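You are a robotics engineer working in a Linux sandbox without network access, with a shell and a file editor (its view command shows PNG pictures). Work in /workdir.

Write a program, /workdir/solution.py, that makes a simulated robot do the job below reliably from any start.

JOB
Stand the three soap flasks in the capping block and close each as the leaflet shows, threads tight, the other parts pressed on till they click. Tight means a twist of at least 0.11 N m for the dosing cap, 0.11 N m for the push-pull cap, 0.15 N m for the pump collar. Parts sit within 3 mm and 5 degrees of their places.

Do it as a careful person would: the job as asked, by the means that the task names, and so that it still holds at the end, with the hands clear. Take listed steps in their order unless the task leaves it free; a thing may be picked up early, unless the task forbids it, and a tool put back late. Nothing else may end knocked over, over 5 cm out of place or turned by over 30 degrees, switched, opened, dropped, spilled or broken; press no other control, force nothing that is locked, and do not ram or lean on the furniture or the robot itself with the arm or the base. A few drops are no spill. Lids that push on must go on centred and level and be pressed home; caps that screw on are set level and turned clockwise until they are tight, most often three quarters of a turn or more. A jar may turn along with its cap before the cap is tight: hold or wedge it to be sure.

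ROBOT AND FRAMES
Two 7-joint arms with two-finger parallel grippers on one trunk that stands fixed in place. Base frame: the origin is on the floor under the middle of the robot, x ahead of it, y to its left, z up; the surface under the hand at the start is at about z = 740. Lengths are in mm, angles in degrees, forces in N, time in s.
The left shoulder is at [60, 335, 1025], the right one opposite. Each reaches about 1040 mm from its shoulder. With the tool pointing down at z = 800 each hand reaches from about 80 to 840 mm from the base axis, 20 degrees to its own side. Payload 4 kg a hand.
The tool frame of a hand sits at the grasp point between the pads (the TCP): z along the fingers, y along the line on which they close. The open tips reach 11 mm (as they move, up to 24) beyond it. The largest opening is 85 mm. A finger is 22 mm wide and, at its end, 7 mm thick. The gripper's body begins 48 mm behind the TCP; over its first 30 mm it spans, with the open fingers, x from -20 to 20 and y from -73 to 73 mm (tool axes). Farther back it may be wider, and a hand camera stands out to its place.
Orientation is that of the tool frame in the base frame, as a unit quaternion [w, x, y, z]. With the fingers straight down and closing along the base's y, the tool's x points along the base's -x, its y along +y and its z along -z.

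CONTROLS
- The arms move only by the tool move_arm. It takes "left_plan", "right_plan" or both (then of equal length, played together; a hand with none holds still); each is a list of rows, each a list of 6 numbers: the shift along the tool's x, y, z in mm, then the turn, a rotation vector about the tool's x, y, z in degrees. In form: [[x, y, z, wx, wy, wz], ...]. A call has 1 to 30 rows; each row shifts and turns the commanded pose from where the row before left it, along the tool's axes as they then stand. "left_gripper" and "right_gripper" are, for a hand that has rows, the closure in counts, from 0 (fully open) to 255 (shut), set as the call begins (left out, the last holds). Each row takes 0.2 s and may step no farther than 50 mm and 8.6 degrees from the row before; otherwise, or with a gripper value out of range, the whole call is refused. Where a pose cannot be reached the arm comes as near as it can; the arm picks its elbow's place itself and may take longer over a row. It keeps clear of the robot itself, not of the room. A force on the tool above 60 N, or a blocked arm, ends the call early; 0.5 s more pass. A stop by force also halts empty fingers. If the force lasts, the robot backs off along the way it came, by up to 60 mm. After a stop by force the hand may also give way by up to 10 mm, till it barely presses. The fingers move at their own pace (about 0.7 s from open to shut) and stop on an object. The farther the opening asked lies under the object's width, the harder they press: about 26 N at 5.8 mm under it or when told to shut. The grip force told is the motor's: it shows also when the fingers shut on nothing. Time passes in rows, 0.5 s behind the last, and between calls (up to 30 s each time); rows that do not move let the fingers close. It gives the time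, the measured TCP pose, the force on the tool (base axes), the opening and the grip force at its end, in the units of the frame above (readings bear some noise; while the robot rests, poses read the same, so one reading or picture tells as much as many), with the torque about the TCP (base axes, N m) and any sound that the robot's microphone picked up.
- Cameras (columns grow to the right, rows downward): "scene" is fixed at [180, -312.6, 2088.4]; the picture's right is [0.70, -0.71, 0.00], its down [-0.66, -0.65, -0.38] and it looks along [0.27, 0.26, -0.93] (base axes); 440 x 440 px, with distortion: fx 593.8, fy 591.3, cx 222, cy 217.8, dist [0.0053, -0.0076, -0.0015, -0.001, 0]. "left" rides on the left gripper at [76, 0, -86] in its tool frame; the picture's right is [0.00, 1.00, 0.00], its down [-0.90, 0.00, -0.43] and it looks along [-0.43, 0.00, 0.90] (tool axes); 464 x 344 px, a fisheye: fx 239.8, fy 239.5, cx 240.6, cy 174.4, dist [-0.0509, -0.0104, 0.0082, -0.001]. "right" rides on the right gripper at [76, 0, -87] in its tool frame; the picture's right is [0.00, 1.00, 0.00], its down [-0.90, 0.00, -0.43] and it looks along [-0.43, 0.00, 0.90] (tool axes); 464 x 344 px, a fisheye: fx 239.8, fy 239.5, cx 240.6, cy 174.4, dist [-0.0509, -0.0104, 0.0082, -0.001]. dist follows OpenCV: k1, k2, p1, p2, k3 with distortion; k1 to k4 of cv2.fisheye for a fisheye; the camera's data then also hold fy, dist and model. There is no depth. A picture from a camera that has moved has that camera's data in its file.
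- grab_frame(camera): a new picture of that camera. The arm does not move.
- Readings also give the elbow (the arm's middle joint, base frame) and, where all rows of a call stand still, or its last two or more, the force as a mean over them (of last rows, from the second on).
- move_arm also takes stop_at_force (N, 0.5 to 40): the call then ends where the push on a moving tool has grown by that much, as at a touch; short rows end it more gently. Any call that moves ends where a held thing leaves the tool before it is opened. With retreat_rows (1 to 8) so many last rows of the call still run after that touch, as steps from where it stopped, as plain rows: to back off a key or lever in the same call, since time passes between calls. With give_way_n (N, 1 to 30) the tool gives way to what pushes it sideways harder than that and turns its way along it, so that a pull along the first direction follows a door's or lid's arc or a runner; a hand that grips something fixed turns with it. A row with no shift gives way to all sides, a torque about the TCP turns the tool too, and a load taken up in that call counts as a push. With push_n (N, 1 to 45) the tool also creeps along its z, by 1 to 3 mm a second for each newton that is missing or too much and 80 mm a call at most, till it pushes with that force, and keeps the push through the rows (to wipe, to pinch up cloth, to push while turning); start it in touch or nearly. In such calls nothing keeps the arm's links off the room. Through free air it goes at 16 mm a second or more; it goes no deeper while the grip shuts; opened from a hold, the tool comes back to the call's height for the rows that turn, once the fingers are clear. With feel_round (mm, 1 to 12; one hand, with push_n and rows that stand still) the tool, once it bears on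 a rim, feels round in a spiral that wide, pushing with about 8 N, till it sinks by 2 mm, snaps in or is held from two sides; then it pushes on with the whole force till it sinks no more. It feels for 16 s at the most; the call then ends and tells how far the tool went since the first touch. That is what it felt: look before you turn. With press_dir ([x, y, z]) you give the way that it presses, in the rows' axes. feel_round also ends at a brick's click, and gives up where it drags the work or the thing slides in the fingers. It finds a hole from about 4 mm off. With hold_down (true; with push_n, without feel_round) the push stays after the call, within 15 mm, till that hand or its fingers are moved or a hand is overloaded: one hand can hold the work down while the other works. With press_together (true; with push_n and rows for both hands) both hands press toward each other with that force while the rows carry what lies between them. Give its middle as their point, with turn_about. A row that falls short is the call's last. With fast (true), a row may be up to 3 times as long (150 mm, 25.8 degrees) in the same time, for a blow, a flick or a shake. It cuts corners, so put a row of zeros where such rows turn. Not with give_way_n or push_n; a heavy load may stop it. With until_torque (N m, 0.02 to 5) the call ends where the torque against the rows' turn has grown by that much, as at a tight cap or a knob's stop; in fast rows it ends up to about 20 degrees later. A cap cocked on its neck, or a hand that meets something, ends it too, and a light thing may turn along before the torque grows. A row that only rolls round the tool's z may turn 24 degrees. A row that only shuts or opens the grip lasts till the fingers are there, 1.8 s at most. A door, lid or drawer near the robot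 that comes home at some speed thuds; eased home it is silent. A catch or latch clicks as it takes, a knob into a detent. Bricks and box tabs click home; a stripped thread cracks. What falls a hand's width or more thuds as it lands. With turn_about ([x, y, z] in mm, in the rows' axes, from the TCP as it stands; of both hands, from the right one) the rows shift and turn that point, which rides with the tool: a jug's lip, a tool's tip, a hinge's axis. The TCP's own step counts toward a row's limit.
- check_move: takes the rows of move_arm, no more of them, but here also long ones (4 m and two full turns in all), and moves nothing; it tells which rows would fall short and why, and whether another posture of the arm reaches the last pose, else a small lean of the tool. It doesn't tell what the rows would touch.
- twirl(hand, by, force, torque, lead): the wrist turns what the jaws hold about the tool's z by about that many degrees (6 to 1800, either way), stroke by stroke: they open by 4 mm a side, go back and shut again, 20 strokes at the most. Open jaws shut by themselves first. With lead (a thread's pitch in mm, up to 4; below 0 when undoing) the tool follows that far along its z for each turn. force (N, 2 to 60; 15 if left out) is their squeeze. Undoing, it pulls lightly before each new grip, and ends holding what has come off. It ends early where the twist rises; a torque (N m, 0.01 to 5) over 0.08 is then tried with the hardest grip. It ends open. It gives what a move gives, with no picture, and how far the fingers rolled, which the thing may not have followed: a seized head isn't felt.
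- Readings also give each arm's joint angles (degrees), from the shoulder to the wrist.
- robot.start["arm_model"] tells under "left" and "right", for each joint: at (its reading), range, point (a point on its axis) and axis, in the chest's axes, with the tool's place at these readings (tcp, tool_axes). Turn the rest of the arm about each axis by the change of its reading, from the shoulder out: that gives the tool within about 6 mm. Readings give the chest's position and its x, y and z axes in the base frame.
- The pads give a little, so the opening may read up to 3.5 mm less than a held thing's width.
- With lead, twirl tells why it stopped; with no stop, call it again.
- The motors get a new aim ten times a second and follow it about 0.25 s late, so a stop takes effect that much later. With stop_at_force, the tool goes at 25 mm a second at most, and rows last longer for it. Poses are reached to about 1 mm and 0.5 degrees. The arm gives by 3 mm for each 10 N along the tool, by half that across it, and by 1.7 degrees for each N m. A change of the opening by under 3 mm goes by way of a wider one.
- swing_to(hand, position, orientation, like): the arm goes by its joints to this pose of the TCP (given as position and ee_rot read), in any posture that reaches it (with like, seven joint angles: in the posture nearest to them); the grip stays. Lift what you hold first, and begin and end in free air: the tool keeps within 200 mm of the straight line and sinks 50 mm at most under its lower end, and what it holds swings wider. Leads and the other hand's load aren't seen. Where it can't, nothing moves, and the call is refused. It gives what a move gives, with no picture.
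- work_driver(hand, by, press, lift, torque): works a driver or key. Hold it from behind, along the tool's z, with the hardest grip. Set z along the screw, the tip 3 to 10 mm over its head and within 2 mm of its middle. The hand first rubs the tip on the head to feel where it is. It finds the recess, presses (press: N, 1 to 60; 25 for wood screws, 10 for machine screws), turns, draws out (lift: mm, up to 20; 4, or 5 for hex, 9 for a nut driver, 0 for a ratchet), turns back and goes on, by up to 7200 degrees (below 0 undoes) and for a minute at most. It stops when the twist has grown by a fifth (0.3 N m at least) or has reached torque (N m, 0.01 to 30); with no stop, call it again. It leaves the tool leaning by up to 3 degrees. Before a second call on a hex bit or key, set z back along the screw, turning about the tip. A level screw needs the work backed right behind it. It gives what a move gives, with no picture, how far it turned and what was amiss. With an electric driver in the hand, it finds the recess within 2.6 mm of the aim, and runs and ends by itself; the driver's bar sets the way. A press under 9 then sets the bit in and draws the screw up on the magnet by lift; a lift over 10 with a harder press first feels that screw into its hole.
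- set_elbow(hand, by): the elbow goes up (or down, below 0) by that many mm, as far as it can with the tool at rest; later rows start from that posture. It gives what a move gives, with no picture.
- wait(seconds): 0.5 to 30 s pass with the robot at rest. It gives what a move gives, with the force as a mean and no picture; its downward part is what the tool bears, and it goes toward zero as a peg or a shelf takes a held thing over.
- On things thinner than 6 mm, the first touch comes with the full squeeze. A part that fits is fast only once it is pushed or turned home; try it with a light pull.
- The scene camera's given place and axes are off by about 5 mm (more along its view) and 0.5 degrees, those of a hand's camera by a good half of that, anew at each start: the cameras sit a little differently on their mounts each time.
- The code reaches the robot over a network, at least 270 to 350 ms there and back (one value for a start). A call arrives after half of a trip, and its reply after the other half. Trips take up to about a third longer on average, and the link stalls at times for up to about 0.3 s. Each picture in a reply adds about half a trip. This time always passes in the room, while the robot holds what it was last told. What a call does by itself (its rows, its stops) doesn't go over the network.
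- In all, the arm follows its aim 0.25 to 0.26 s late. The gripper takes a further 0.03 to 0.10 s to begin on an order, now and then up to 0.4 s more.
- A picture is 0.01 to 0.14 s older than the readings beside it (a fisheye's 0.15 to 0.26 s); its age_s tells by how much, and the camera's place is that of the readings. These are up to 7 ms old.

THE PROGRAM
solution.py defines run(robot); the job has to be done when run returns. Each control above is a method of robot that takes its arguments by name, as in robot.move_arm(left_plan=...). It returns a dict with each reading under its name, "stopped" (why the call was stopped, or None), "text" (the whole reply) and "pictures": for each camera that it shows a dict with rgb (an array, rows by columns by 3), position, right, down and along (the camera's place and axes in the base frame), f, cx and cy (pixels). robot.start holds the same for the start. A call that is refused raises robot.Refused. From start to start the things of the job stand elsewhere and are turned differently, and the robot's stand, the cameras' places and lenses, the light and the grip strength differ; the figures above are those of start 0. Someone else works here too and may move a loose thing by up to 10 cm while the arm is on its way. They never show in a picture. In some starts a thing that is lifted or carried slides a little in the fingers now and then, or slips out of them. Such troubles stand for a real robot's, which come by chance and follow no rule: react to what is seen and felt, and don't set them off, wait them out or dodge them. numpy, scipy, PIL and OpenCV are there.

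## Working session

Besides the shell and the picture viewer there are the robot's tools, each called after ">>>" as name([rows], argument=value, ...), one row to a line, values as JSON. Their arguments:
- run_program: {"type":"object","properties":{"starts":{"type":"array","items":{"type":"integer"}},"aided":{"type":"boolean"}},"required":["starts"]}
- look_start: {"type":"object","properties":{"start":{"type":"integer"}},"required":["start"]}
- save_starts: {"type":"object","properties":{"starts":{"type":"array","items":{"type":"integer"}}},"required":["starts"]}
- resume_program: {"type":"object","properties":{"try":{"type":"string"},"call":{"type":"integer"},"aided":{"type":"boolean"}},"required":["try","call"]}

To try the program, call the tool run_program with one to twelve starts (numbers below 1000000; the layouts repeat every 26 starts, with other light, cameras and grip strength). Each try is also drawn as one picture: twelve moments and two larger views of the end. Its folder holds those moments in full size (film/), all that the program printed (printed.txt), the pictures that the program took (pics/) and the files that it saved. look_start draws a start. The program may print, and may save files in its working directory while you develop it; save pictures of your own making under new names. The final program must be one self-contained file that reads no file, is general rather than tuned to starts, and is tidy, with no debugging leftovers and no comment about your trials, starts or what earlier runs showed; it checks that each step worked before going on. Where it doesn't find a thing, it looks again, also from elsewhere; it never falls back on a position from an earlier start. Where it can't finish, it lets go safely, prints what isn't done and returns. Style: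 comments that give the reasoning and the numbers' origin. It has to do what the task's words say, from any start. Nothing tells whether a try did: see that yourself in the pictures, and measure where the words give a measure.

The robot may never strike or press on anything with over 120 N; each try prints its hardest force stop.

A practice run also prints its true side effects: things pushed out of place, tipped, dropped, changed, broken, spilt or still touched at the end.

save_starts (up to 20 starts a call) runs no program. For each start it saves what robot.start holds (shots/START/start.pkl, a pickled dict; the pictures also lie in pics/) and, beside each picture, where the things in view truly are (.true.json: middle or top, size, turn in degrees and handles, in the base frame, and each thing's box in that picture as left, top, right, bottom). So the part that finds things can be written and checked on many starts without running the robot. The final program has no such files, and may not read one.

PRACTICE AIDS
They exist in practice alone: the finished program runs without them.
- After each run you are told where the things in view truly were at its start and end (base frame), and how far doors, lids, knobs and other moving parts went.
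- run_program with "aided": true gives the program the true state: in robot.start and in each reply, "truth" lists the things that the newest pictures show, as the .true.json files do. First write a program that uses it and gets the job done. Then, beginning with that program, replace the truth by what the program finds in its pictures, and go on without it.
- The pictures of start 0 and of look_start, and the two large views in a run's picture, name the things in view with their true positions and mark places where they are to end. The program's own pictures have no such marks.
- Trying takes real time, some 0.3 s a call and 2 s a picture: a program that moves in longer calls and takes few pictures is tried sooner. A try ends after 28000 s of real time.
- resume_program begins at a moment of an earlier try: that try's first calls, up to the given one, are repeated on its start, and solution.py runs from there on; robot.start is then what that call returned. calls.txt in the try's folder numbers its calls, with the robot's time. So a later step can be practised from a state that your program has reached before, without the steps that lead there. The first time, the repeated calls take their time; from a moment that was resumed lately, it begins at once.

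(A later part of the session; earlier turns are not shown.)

>>> run_program(starts=[212,213,214,215,216,217,218,219,220,221,222,223])

```text
start 212: the program ran to its end; ended at 776 s after 334 calls; force stops 0; side effects: none; picture: runs/043_start212/film.png
truly, at the start (base frame, mm): laundry soap flask middle [691.0, 201.0, 800.0], turned -111.0 degrees; dish soap flask middle [629.0, 404.0, 800.0], turned -145.0 degrees; hand soap flask middle [587.0, 129.0, 800.0], turned 122.0 degrees; pump body middle [794.0, -385.0, 811.0], turned -94.0 degrees; pouring insert middle [616.0, 33.0, 753.0], turned 45.0 degrees; dosing cap middle [796.0, -113.0, 760.0], turned 96.0 degrees; push-pull cap middle [531.0, -295.0, 758.0], turned 177.0 degrees; push-pull nozzle middle [524.0, -23.0, 749.0], turned 117.0 degrees; dust cover middle [753.0, -257.0, 764.0], turned 179.0 degrees; pump collar middle [888.0, -263.0, 749.0], turned -76.0 degrees; pump head middle [682.0, -284.0, 762.0], turned -89.0 degrees; closure board middle [731.0, -318.0, 789.0], turned -94.0 degrees
truly, at the end (base frame, mm): laundry soap flask middle [711.0, 85.0, 808.0], turned 90.0 degrees; dish soap flask middle [710.0, 0.0, 808.0], turned 89.0 degrees; hand soap flask middle [710.0, -85.0, 808.0], turned 90.0 degrees; pump body middle [710.0, -85.0, 841.0], turned -56.0 degrees; dosing cap middle [711.0, 85.0, 874.0], turned -46.0 degrees; push-pull cap middle [710.0, 0.0, 871.0], turned -19.0 degrees; dust cover middle [710.0, 0.0, 886.0], turned -158.0 degrees; pump collar middle [710.0, -85.0, 864.0], turned 106.0 degrees; pump head middle [700.0, -85.0, 899.0], turned -90.0 degrees
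pump: the pump slipped out of the fingers
The three flasks stand in the block and are closed.

start 213: the program ran to its end; ended at 879 s after 347 calls; force stops 0; side effects: none; picture: runs/043_start213/film.png
truly, at the start (base frame, mm): laundry soap flask middle [672.0, 270.0, 800.0], turned -123.0 degrees; dish soap flask middle [714.0, 442.0, 800.0], turned -149.0 degrees; hand soap flask middle [421.0, 321.0, 800.0], turned -145.0 degrees; pump body middle [746.0, -318.0, 811.0], turned -93.0 degrees; pouring insert middle [579.0, 114.0, 753.0], turned -112.0 degrees; dosing cap middle [587.0, -334.0, 770.0], turned 110.0 degrees; push-pull cap middle [895.0, -388.0, 758.0], turned -26.0 degrees; push-pull nozzle middle [928.0, -202.0, 749.0], turned 176.0 degrees; dust cover middle [583.0, 18.0, 754.0], turned -16.0 degrees; pump collar middle [485.0, -289.0, 749.0], turned -147.0 degrees; pump head middle [638.0, -112.0, 752.0], turned -123.0 degrees; closure board middle [681.0, -253.0, 789.0], turned -93.0 degrees
truly, at the end (base frame, mm): laundry soap flask middle [660.0, 136.0, 808.0], turned -90.0 degrees; dish soap flask middle [659.0, 50.0, 808.0], turned 90.0 degrees; hand soap flask middle [660.0, -34.0, 808.0], turned 89.0 degrees; pump body middle [660.0, -34.0, 841.0], turned -80.0 degrees; pouring insert middle [660.0, 136.0, 873.0], turned -110.0 degrees; dosing cap middle [660.0, 136.0, 874.0], turned 123.0 degrees; push-pull cap middle [659.0, 50.0, 871.0], turned -100.0 degrees; dust cover middle [659.0, 50.0, 886.0], turned 6.0 degrees; pump collar middle [660.0, -34.0, 864.0], turned 91.0 degrees; pump head middle [651.0, -35.0, 899.0], turned -89.0 degrees; closure board middle [680.0, -252.0, 789.0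], turned -93.0 degrees
pink flask: the pink flask slipped out of the fingers
insert: the insert is not where it was
The three flasks stand in the block and are closed.

start 214: the program ran to its end; ended at 645 s after 269 calls; force stops 0; side effects: none; picture: runs/043_start214/film.png
truly, at the start (base frame, mm): laundry soap flask middle [648.0, 391.0, 800.0], turned 21.0 degrees; dish soap flask middle [494.0, 226.0, 800.0], turned -126.0 degrees; hand soap flask middle [565.0, 169.0, 800.0], turned 95.0 degrees; pump body middle [737.0, -248.0, 811.0], turned -94.0 degrees; pouring insert middle [523.0, -231.0, 753.0], turned 113.0 degrees; dosing cap middle [750.0, 28.0, 760.0], turned -128.0 degrees; push-pull cap middle [943.0, -220.0, 758.0], turned -157.0 degrees; dust cover middle [542.0, -21.0, 754.0], turned -54.0 degrees; pump collar middle [536.0, 73.0, 749.0], turned 60.0 degrees; pump head middle [614.0, -253.0, 762.0], turned 118.0 degrees; closure board middle [673.0, -181.0, 789.0], turned -94.0 degrees; closure leaflet middle [910.0, 64.0, 873.0], turned -89.0 degrees
truly, at the end (base frame, mm): laundry soap flask middle [660.0, 186.0, 808.0], turned 89.0 degrees; dish soap flask middle [660.0, 99.0, 808.0], turned -91.0 degrees; hand soap flask middle [660.0, 16.0, 808.0], turned 90.0 degrees; pump body middle [660.0, 16.0, 841.0], turned -80.0 degrees; dosing cap middle [660.0, 186.0, 874.0], turned 50.0 degrees; push-pull cap middle [660.0, 99.0, 871.0], turned 89.0 degrees; dust cover middle [660.0, 99.0, 886.0], turned -50.0 degrees; pump collar middle [660.0, 16.0, 864.0], turned -131.0 degrees; pump head middle [651.0, 16.0, 899.0], turned -90.0 degrees
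The three flasks stand in the block and are closed.

start 215: the program ran to its end; ended at 756 s after 303 calls; force stops 0; side effects: none; picture: runs/043_start215/film.png
truly, at the start (base frame, mm): laundry soap flask middle [670.0, 291.0, 800.0], turned -74.0 degrees; dish soap flask middle [518.0, 162.0, 800.0], turned 177.0 degrees; hand soap flask middle [674.0, 401.0, 800.0], turned 179.0 degrees; pump body middle [751.0, -359.0, 811.0], turned -90.0 degrees; pouring insert middle [702.0, -286.0, 763.0], turned 34.0 degrees; dosing cap middle [837.0, -266.0, 760.0], turned 93.0 degrees; push-pull cap middle [529.0, 47.0, 758.0], turned -120.0 degrees; push-pull nozzle middle [481.0, -322.0, 749.0], turned -137.0 degrees; dust cover middle [849.0, -332.0, 754.0], turned 27.0 degrees; pump collar middle [769.0, -103.0, 749.0], turned -167.0 degrees; pump head middle [513.0, -251.0, 752.0], turned 27.0 degrees; closure board middle [683.0, -297.0, 789.0], turned -90.0 degrees
truly, at the end (base frame, mm): laundry soap flask middle [660.0, 86.0, 808.0], turned -90.0 degrees; dish soap flask middle [661.0, 0.0, 808.0], turned 90.0 degrees; hand soap flask middle [660.0, -85.0, 808.0], turned 90.0 degrees; pump body middle [660.0, -86.0, 841.0], turned -60.0 degrees; dosing cap middle [660.0, 86.0, 874.0], turned -66.0 degrees; push-pull cap middle [661.0, 0.0, 871.0], turned 55.0 degrees; push-pull nozzle middle [661.0, 0.0, 885.0], turned -81.0 degrees; dust cover middle [661.0, 0.0, 886.0], turned 60.0 degrees; pump collar middle [660.0, -85.0, 864.0], turned 3.0 degrees; pump head middle [651.0, -86.0, 899.0], turned -90.0 degrees; closure board middle [683.0, -297.0, 789.0], turned -90.0 degrees
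insert: the insert is not where it was
The three flasks stand in the block and are closed.

start 216: the program ran to its end; ended at 639 s after 263 calls; force stops 0; side effects: none; picture: runs/043_start216/film.png
truly, at the start (base frame, mm): laundry soap flask middle [550.0, 255.0, 800.0], turned -136.0 degrees; dish soap flask middle [516.0, 489.0, 800.0], turned 129.0 degrees; hand soap flask middle [719.0, 423.0, 800.0], turned 44.0 degrees; pump body middle [751.0, -259.0, 811.0], turned -90.0 degrees; pouring insert middle [634.0, -70.0, 753.0], turned -35.0 degrees; dosing cap middle [572.0, 154.0, 760.0], turned -61.0 degrees; push-pull cap middle [447.0, 126.0, 758.0], turned -118.0 degrees; push-pull nozzle middle [742.0, 104.0, 749.0], turned -49.0 degrees; dust cover middle [662.0, -188.0, 764.0], turned -71.0 degrees; pump collar middle [846.0, -138.0, 749.0], turned 98.0 degrees; pump head middle [520.0, -307.0, 752.0], turned 3.0 degrees; closure board middle [683.0, -197.0, 789.0], turned -90.0 degrees
truly, at the end (base frame, mm): laundry soap flask middle [661.0, 186.0, 808.0], turned -90.0 degrees; dish soap flask middle [660.0, 100.0, 808.0], turned 89.0 degrees; hand soap flask middle [659.0, 15.0, 808.0], turned -90.0 degrees; pump body middle [659.0, 15.0, 841.0], turned -61.0 degrees; dosing cap middle [661.0, 186.0, 874.0], turned 131.0 degrees; push-pull cap middle [660.0, 100.0, 871.0], turned -5.0 degrees; dust cover middle [660.0, 100.0, 886.0], turned -46.0 degrees; pump collar middle [659.0, 15.0, 864.0], turned -85.0 degrees; pump head middle [650.0, 15.0, 899.0], turned -91.0 degrees
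The three flasks stand in the block and are closed.

start 217: the program ran to its end; ended at 866 s after 326 calls; force stops 0; side effects: none; picture: runs/043_start217/film.png
truly, at the start (base frame, mm): laundry soap flask middle [420.0, 357.0, 800.0], turned -125.0 degrees; dish soap flask middle [760.0, 431.0, 800.0], turned -143.0 degrees; hand soap flask middle [597.0, 453.0, 800.0], turned -94.0 degrees; pump body middle [701.0, -309.0, 811.0], turned -90.0 degrees; pouring insert middle [696.0, 27.0, 753.0], turned 49.0 degrees; dosing cap middle [435.0, -168.0, 760.0], turned 16.0 degrees; push-pull cap middle [535.0, -388.0, 758.0], turned 151.0 degrees; push-pull nozzle middle [615.0, 40.0, 757.0], turned -147.0 degrees; dust cover middle [857.0, -158.0, 754.0], turned 52.0 degrees; pump collar middle [461.0, 88.0, 749.0], turned -27.0 degrees; pump head middle [693.0, -446.0, 752.0], turned -65.0 degrees; closure board middle [633.0, -247.0, 789.0], turned -90.0 degrees; closure leaflet middle [864.0, 112.0, 873.0], turned -89.0 degrees
truly, at the end (base frame, mm): laundry soap flask middle [610.0, 135.0, 808.0], turned -92.0 degrees; dish soap flask middle [611.0, 49.0, 808.0], turned 89.0 degrees; hand soap flask middle [610.0, -34.0, 808.0], turned -91.0 degrees; pump body middle [610.0, -35.0, 841.0], turned -76.0 degrees; dosing cap middle [610.0, 135.0, 874.0], turned -128.0 degrees; push-pull cap middle [611.0, 49.0, 871.0], turned -9.0 degrees; push-pull nozzle middle [611.0, 49.0, 885.0], turned -150.0 degrees; dust cover middle [611.0, 49.0, 886.0], turned 111.0 degrees; pump collar middle [610.0, -34.0, 864.0], turned 120.0 degrees; pump head middle [601.0, -35.0, 899.0], turned -89.0 degrees; closure board middle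 [633.0, -247.0, 789.0], turned -90.0 degrees
insert: the insert is not where it was
The three flasks stand in the block and are closed.

start 218: the program ran to its end; ended at 790 s after 312 calls; force stops 0; side effects: none; picture: runs/043_start218/film.png
truly, at the start (base frame, mm): laundry soap flask middle [673.0, 282.0, 800.0], turned 150.0 degrees; dish soap flask middle [714.0, 545.0, 800.0], turned 98.0 degrees; hand soap flask middle [552.0, 65.0, 800.0], turned -40.0 degrees; pump body middle [715.0, -304.0, 811.0], turned -89.0 degrees; pouring insert middle [507.0, -175.0, 751.0], turned 143.0 degrees; dosing cap middle [531.0, -1.0, 760.0], turned -177.0 degrees; push-pull cap middle [633.0, -190.0, 768.0], turned -105.0 degrees; push-pull nozzle middle [733.0, 61.0, 749.0], turned -60.0 degrees; dust cover middle [752.0, -98.0, 754.0], turned 144.0 degrees; pump collar middle [642.0, -426.0, 749.0], turned 88.0 degrees; pump head middle [628.0, -333.0, 762.0], turned 97.0 degrees; closure board middle [646.0, -243.0, 789.0], turned -89.0 degrees
truly, at the end (base frame, mm): laundry soap flask middle [659.0, 135.0, 808.0], turned 90.0 degrees; dish soap flask middle [661.0, 50.0, 808.0], turned 90.0 degrees; hand soap flask middle [660.0, -34.0, 808.0], turned -91.0 degrees; pump body middle [660.0, -34.0, 841.0], turned -57.0 degrees; dosing cap middle [659.0, 135.0, 874.0], turned 23.0 degrees; push-pull cap middle [661.0, 50.0, 871.0], turned 5.0 degrees; push-pull nozzle middle [661.0, 50.0, 885.0], turned -78.0 degrees; dust cover middle [661.0, 50.0, 886.0], turned 167.0 degrees; pump collar middle [660.0, -34.0, 864.0], turned -65.0 degrees; pump head middle [651.0, -34.0, 899.0], turned -90.0 degrees; closure board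 middle [646.0, -243.0, 789.0], turned -89.0 degrees
The three flasks stand in the block and are closed.

start 219: the program ran to its end; ended at 867 s after 318 calls; force stops 0; side effects: none; picture: runs/043_start219/film.png
truly, at the start (base frame, mm): laundry soap flask middle [675.0, 203.0, 800.0], turned -51.0 degrees; dish soap flask middle [522.0, 204.0, 800.0], turned -152.0 degrees; hand soap flask middle [556.0, 378.0, 800.0], turned -71.0 degrees; pump body middle [691.0, -347.0, 811.0], turned -86.0 degrees; pouring insert middle [466.0, -356.0, 753.0], turned -165.0 degrees; dosing cap middle [832.0, -463.0, 760.0], turned -137.0 degrees; push-pull cap middle [444.0, -49.0, 758.0], turned 91.0 degrees; push-pull nozzle middle [424.0, -413.0, 749.0], turned 154.0 degrees; dust cover middle [827.0, -330.0, 754.0], turned 98.0 degrees; pump collar middle [489.0, 9.0, 749.0], turned -64.0 degrees; pump head middle [612.0, -193.0, 762.0], turned -122.0 degrees; closure board middle [619.0, -289.0, 789.0], turned -86.0 degrees
truly, at the end (base frame, mm): laundry soap flask middle [611.0, 84.0, 808.0], turned -90.0 degrees; dish soap flask middle [610.0, 1.0, 808.0], turned -90.0 degrees; hand soap flask middle [610.0, -84.0, 808.0], turned -91.0 degrees; pump body middle [610.0, -84.0, 841.0], turned -60.0 degrees; dosing cap middle [611.0, 84.0, 874.0], turned 94.0 degrees; push-pull cap middle [610.0, 1.0, 871.0], turned 6.0 degrees; dust cover middle [610.0, 1.0, 886.0], turned 73.0 degrees; pump collar middle [610.0, -84.0, 864.0], turned 92.0 degrees; pump head middle [600.0, -84.0, 899.0], turned -91.0 degrees; closure board middle [620.0, -290.0, 789.0], turned -86.0 degrees
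pump head: the pump head is not where it was
The three flasks stand in the block and are closed.

start 220: the program ran to its end; ended at 795 s after 327 calls; force stops 0; side effects: none; picture: runs/043_start220/film.png
truly, at the start (base frame, mm): laundry soap flask middle [742.0, 204.0, 800.0], turned 14.0 degrees; dish soap flask middle [539.0, 174.0, 800.0], turned 157.0 degrees; hand soap flask middle [561.0, 60.0, 800.0], turned -44.0 degrees; pump body middle [751.0, -309.0, 811.0], turned -90.0 degrees; pouring insert middle [707.0, -94.0, 753.0], turned 124.0 degrees; dosing cap middle [928.0, -297.0, 760.0], turned 31.0 degrees; push-pull cap middle [631.0, -276.0, 768.0], turned -108.0 degrees; push-pull nozzle middle [557.0, -74.0, 749.0], turned 94.0 degrees; dust cover middle [485.0, -6.0, 754.0], turned -99.0 degrees; pump collar middle [538.0, -320.0, 749.0], turned 45.0 degrees; pump head middle [771.0, -26.0, 752.0], turned -62.0 degrees; closure board middle [683.0, -247.0, 789.0], turned -90.0 degrees
truly, at the end (base frame, mm): laundry soap flask middle [660.0, 135.0, 808.0], turned -90.0 degrees; dish soap flask middle [660.0, 50.0, 808.0], turned 90.0 degrees; hand soap flask middle [660.0, -34.0, 808.0], turned -91.0 degrees; pump body middle [661.0, -34.0, 841.0], turned -64.0 degrees; dosing cap middle [660.0, 135.0, 874.0], turned -96.0 degrees; push-pull cap middle [660.0, 50.0, 871.0], turned 96.0 degrees; dust cover middle [660.0, 50.0, 886.0], turned -84.0 degrees; pump collar middle [660.0, -34.0, 864.0], turned -121.0 degrees; pump head middle [651.0, -34.0, 899.0], turned -91.0 degrees; closure board middle [683.0, -247.0, 789.0], turned -90.0 degrees
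insert: the insert is not where it was
The three flasks stand in the block and are closed.

start 221: the program ran to its end; ended at 717 s after 291 calls; force stops 0; side effects: none; picture: runs/043_start221/film.png
truly, at the start (base frame, mm): laundry soap flask middle [704.0, 407.0, 800.0], turned -171.0 degrees; dish soap flask middle [648.0, 519.0, 800.0], turned -113.0 degrees; hand soap flask middle [516.0, 289.0, 800.0], turned 82.0 degrees; pump body middle [768.0, -291.0, 811.0], turned -87.0 degrees; pouring insert middle [554.0, -19.0, 753.0], turned -97.0 degrees; dosing cap middle [682.0, -216.0, 770.0], turned -179.0 degrees; push-pull cap middle [768.0, 93.0, 758.0], turned -170.0 degrees; dust cover middle [500.0, 71.0, 754.0], turned -98.0 degrees; pump collar middle [583.0, 50.0, 749.0], turned -63.0 degrees; pump head middle [501.0, -156.0, 752.0], turned -137.0 degrees; closure board middle [697.0, -232.0, 789.0], turned -87.0 degrees
truly, at the end (base frame, mm): laundry soap flask middle [660.0, 185.0, 808.0], turned 89.0 degrees; dish soap flask middle [661.0, 101.0, 808.0], turned -90.0 degrees; hand soap flask middle [660.0, 15.0, 808.0], turned 90.0 degrees; pump body middle [660.0, 16.0, 841.0], turned -55.0 degrees; dosing cap middle [660.0, 185.0, 874.0], turned 78.0 degrees; push-pull cap middle [661.0, 101.0, 871.0], turned -50.0 degrees; dust cover middle [661.0, 101.0, 886.0], turned -94.0 degrees; pump collar middle [660.0, 15.0, 864.0], turned 97.0 degrees; pump head middle [650.0, 15.0, 899.0], turned -89.0 degrees
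The three flasks stand in the block and are closed.

start 222: the program ran to its end; ended at 822 s after 309 calls; force stops 0; side effects: none; picture: runs/043_start222/film.png
truly, at the start (base frame, mm): laundry soap flask middle [664.0, 362.0, 800.0], turned 1.0 degrees; dish soap flask middle [571.0, 335.0, 800.0], turned 30.0 degrees; hand soap flask middle [420.0, 517.0, 800.0], turned 54.0 degrees; pump body middle [701.0, -259.0, 811.0], turned -90.0 degrees; pouring insert middle [504.0, -139.0, 753.0], turned -42.0 degrees; dosing cap middle [480.0, 158.0, 760.0], turned 130.0 degrees; push-pull cap middle [622.0, -45.0, 761.0], turned 142.0 degrees; push-pull nozzle middle [529.0, -192.0, 759.0], turned -26.0 degrees; dust cover middle [716.0, 22.0, 754.0], turned -126.0 degrees; pump collar middle [801.0, -172.0, 749.0], turned -113.0 degrees; pump head middle [671.0, -126.0, 762.0], turned 32.0 degrees; closure board middle [633.0, -197.0, 789.0], turned -90.0 degrees; closure leaflet middle [868.0, 89.0, 873.0], turned -94.0 degrees
truly, at the end (base frame, mm): laundry soap flask middle [610.0, 184.0, 808.0], turned -90.0 degrees; dish soap flask middle [611.0, 99.0, 808.0], turned 90.0 degrees; hand soap flask middle [610.0, 14.0, 808.0], turned 90.0 degrees; pump body middle [609.0, 15.0, 841.0], turned -88.0 degrees; dosing cap middle [610.0, 184.0, 874.0], turned -54.0 degrees; push-pull cap middle [611.0, 99.0, 871.0], turned 127.0 degrees; dust cover middle [611.0, 99.0, 886.0], turned -124.0 degrees; pump collar middle [610.0, 14.0, 864.0], turned 78.0 degrees; pump head middle [600.0, 15.0, 899.0], turned -90.0 degrees; closure board middle [632.0, -197.0, 789.0], turned -90.0 degrees
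The three flasks stand in the block and are closed.

start 223: the program ran to its end; ended at 751 s after 294 calls; force stops 0; side effects: none; picture: runs/043_start223/film.png
truly, at the start (base frame, mm): laundry soap flask middle [582.0, 410.0, 800.0], turned -25.0 degrees; dish soap flask middle [543.0, 281.0, 800.0], turned 114.0 degrees; hand soap flask middle [691.0, 379.0, 800.0], turned 4.0 degrees; pump body middle [701.0, -259.0, 811.0], turned -90.0 degrees; pouring insert middle [513.0, -308.0, 753.0], turned 29.0 degrees; dosing cap middle [851.0, -96.0, 760.0], turned 97.0 degrees; push-pull cap middle [726.0, -341.0, 758.0], turned 118.0 degrees; push-pull nozzle middle [522.0, 82.0, 749.0], turned -162.0 degrees; dust cover middle [681.0, -8.0, 754.0], turned -157.0 degrees; pump collar middle [471.0, -232.0, 749.0], turned -119.0 degrees; pump head middle [626.0, -359.0, 752.0], turned -31.0 degrees; closure board middle [633.0, -197.0, 789.0], turned -90.0 degrees; closure leaflet middle [867.0, 180.0, 873.0], turned -82.0 degrees
truly, at the end (base frame, mm): laundry soap flask middle [610.0, 185.0, 808.0], turned -90.0 degrees; dish soap flask middle [611.0, 100.0, 808.0], turned 90.0 degrees; hand soap flask middle [610.0, 15.0, 808.0], turned -90.0 degrees; pump body middle [609.0, 15.0, 841.0], turned -46.0 degrees; dosing cap middle [610.0, 185.0, 874.0], turned -53.0 degrees; push-pull cap middle [611.0, 100.0, 871.0], turned 5.0 degrees; dust cover middle [611.0, 100.0, 886.0], turned -136.0 degrees; pump collar middle [610.0, 15.0, 864.0], turned 113.0 degrees; pump head middle [600.0, 15.0, 899.0], turned -91.0 degrees; closure board middle [633.0, -197.0, 789.0], turned -90.0 degrees
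The three flasks stand in the block and are closed.
```

```bash
cd /workdir; ls runs/043_start212; tail -5 runs/043_start212/calls.txt | cut -c1-400; cat runs/043_start212/printed.txt; cat dev/chk.py; cat dev/tail.py
```

```text
calls.txt
film
film.png
pics
printed.txt
solution.py
330 770.5 s move_arm
331 771.7 s move_arm
332 772.9 s move_arm
333 773.2 s grab_frame
334 776.3 s swing_to
pump: the pump slipped out of the fingers
The three flasks stand in the block and are closed.
"judge a run from its traces: troubles, clicks, torques"
import sys,glob,re
for run in sys.argv[1:]:
    for f in sorted(glob.glob(f'/workdir/runs/{run}_start*/trace.txt'),key=lambda f:int(f.split('start')[1].split('/')[0])):
        L=open(f).read().split('\n');s=f.split('start')[1].split('/')[0]
        tq=[];last=None
        for l in L:
            if 'TORQUE' in l: last=l.split()[-1]
            if 'MOUNT' in l and last: tq.append(last);last=None
        fmax=max(abs(float(x)) for l in L for m in re.findall(r' F \[(.*?)\]',l) for x in m.split(','))
        print(s,'snaps',sum('snap' in l for l in L),'torques',tq,'probes',sum('rise<set_on' in l for l in L),'press',sum('fingertips_on<press' in l for l in L),'refused',sum('REFUSED' in l for l in L),'posture',sum('POSTURE' in l for l in L),'Fmax',fmax,'sounds',set(re.findall(r'thud|crack|click',' '.join(l for l in L if 'PRINT' not in l))),L[-2].split('END')[-1])


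# ======== DEV ONLY
import pickle, sys, time, traceback
np.set_printoptions(precision=1, suppress=True, linewidth=200)
LONG = {'laundry soap flask': 'blue flask', 'dish soap flask': 'green flask', 'hand soap flask': 'pink flask', 'pump body': 'pump',
        'pouring insert': 'insert', 'push-pull nozzle': 'nozzle', 'pump collar': 'collar', 'closure board': 'board', 'closure leaflet': 'leaflet'}
D = dict(looks=[], lines=[], t=0, n=0, truth={}, job=None, step='')
def note(*a): D['lines'].append(f"{D['n']} t{D['t']:.0f} " + ' '.join(str(x) for x in a))
def true_thing(n, t):
    c = np.array(t['centre'], float); R = yawed(t['yaw'])
    if n == 'pump head': R = yawed(t['yaw'] - 90); c = c - R @ [9.5, 0, 0]
    if n == 'board': return Thing(n, [c[0], c[1], 740], yawed(t['yaw'] + 90))
    if n == 'leaflet': R = yawed(t['yaw'] + 90); return Thing(n, np.r_[c[:2], 740] - R @ [96, 0, 0], R)
    return Thing(n, np.r_[c[:2], c[2] - SHAPES[n].height / 2 if t['tilt'] > 1 else t['foot_top_z'][0]], R)
class Spy:
    def __init__(s, robot): s.r = robot; s.Refused = robot.Refused; s.start = robot.start
    def __getattr__(s, k):
        def f(**a):
            D['n'] += 1
            try: r = getattr(s.r, k)(**a)
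            except s.Refused as e: note('REFUSED', k, e); raise
            if k == 'grab_frame':
                D['pic'] = r['pictures'][a['camera']]; D['seen'] = {LONG.get(t['name'], t['name']): t for t in r.get('truth') or []}; D['truth'].update(D['seen'])
                return r
            D['t'] = r['t']; h = D['h'] = D['h'] if k == 'wait' else a.get('hand') or ('left' if 'left_plan' in a else 'right')
            fr = sys._getframe(); who = []
            while fr:
                if fr.f_code.co_name not in ('f', 'call', 'follow', 'swing', 'slide') and not fr.f_code.co_name.startswith('_'): who.append(fr.f_code.co_name)
                fr = fr.f_back
            arm = D['job'].arms[h == 'right']
            note(' .', k[:2], h[0], '<'.join(who[:2]), len(a.get(h + '_plan', [])), r[h + '_position'], 'e', np.array(r[h + '_position']) - arm.aim[0], 'F', r[h + '_contact_force'], 'Tz', r[h + '_wrist_torque'][2],
                 'w', r[h + '_gripper_width'], r[h + '_gripper_force'], r.get('heard', ''), str(r['stopped'] or '')[:110], '' if 'like' not in a or np.abs(np.array(a['like']) - r[h + '_joint angles']).max() < 10 else ('POSTURE', np.array(a['like']), r[h + '_joint angles']))
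            return r
        return f
_look0 = Arm.look
def _look(arm):
    v = _look0(arm); tag = sys._getframe(1).f_code.co_name; S = D['job'].scene; pic = dict(D['pic'])
    pic['rgb'] = cv2.imencode('.png', pic['rgb'])[1]
    D['looks'].append(dict(tag=tag, step=D['step'], n=D['n'], arm=arm.name, pic=pic, p=arm.p, R=arm.R, opening=arm.opening, truth=D['seen'], mount=arm.camera.mount, cast=arm.camera.cast,
                           held=arm.held and (arm.held.name, arm.held.p, arm.held.R), scene={k: (t.p, t.R, t.match) for k, t in S.things.items()}, mounted=list(S.mounted), pockets=S.pockets))
    n = arm.held.name if arm.held else D['step']
    if n in D['seen'] and n in S.things and tag != 'overview':
        t = D['seen'][n]; b = arm.load() if arm.held else S[n]; e = true_thing(n, t).p - b.p if t['tilt'] < 30 else np.array(t['centre']) - b.middle
        note('LOOK', tag, n, 'true-belief', e, 'tool', e @ arm.R, 'tilt', t['tilt'], 'yaw', t['yaw'], 'foot', t['foot_top_z'][0])
    return v
Arm.look = _look
def _wrap(cls, name, before=None, after=None):
    f = getattr(cls, name)
    def _g(s, *a, **k):
        if before: before(s, *a)
        r = f(s, *a, **k)
        if after: after(s, r, *a)
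        return r
    setattr(cls, name, _g)
def _step(job, name): D['step'] = name; note('== MOUNT', name)
_wrap(Job, 'mount', _step)
def _plan(job, plan):
    D['step'] = plan.held.name
    note('PICK', plan.held.name, plan.arm.name, 'lean %.0f/%.0f cost %.0f open %.0f' % (angle_between(plan.pick.posture.R[:, 2], -UP), angle_between(plan.place.posture.R[:, 2], -UP), plan.cost, plan.pick.opening), 'from', plan.pick.thing.p, 'tilt %.0f' % plan.pick.thing.tilt, 'to', plan.place.thing.p, 'held', plan.held.p)
_wrap(Job, 'pick', _plan)
def _tracked(S, r, name, *a):
    t = D['seen'].get(name) if 'seen' in D else None
    note('TRACK', name, r and ('match %.2f' % r.match), (r and t and t['tilt'] < 30) and ('err', r.p - true_thing(name, t).p))
_wrap(Scene, 'track', None, _tracked)
_wrap(Job, 'resistance', None, lambda job, r, *a: note('TORQUE %.2f' % r))
_wrap(Job, 'twist', None, lambda job, r, *a: abs(r) > 6 and note('TWIST %.0f' % r))
_print = print
def print(*a): note('PRINT', *a); _print(f"[{D['n']} t{D['t']:.0f}]", *[str(x)[:110] for x in a])
_init0 = Job.__init__
def _init(job, robot): D['job'] = job; _init0(job, robot)
Job.__init__ = _init
def _wrap_tb(name):
    f = getattr(Job, name)
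    def _h(s):
        try: return f(s)
        except Trouble: raise
        except Exception: note(traceback.format_exc()); raise
    setattr(Job, name, _h)
_wrap_tb('do'); _wrap_tb('withdraw')
_run0 = run
def run(robot):
    t0 = time.process_time()
    try: _run0(Spy(robot))
    except Exception: print(traceback.format_exc()[-100:]); note(traceback.format_exc())
    finally:
        note('END cpu %.0f' % (time.process_time() - t0))
        open('trace.txt', 'w').write('\n'.join(D['lines']) + '\n'); pickle.dump(D['looks'], open('looks.pkl', 'wb'))
```

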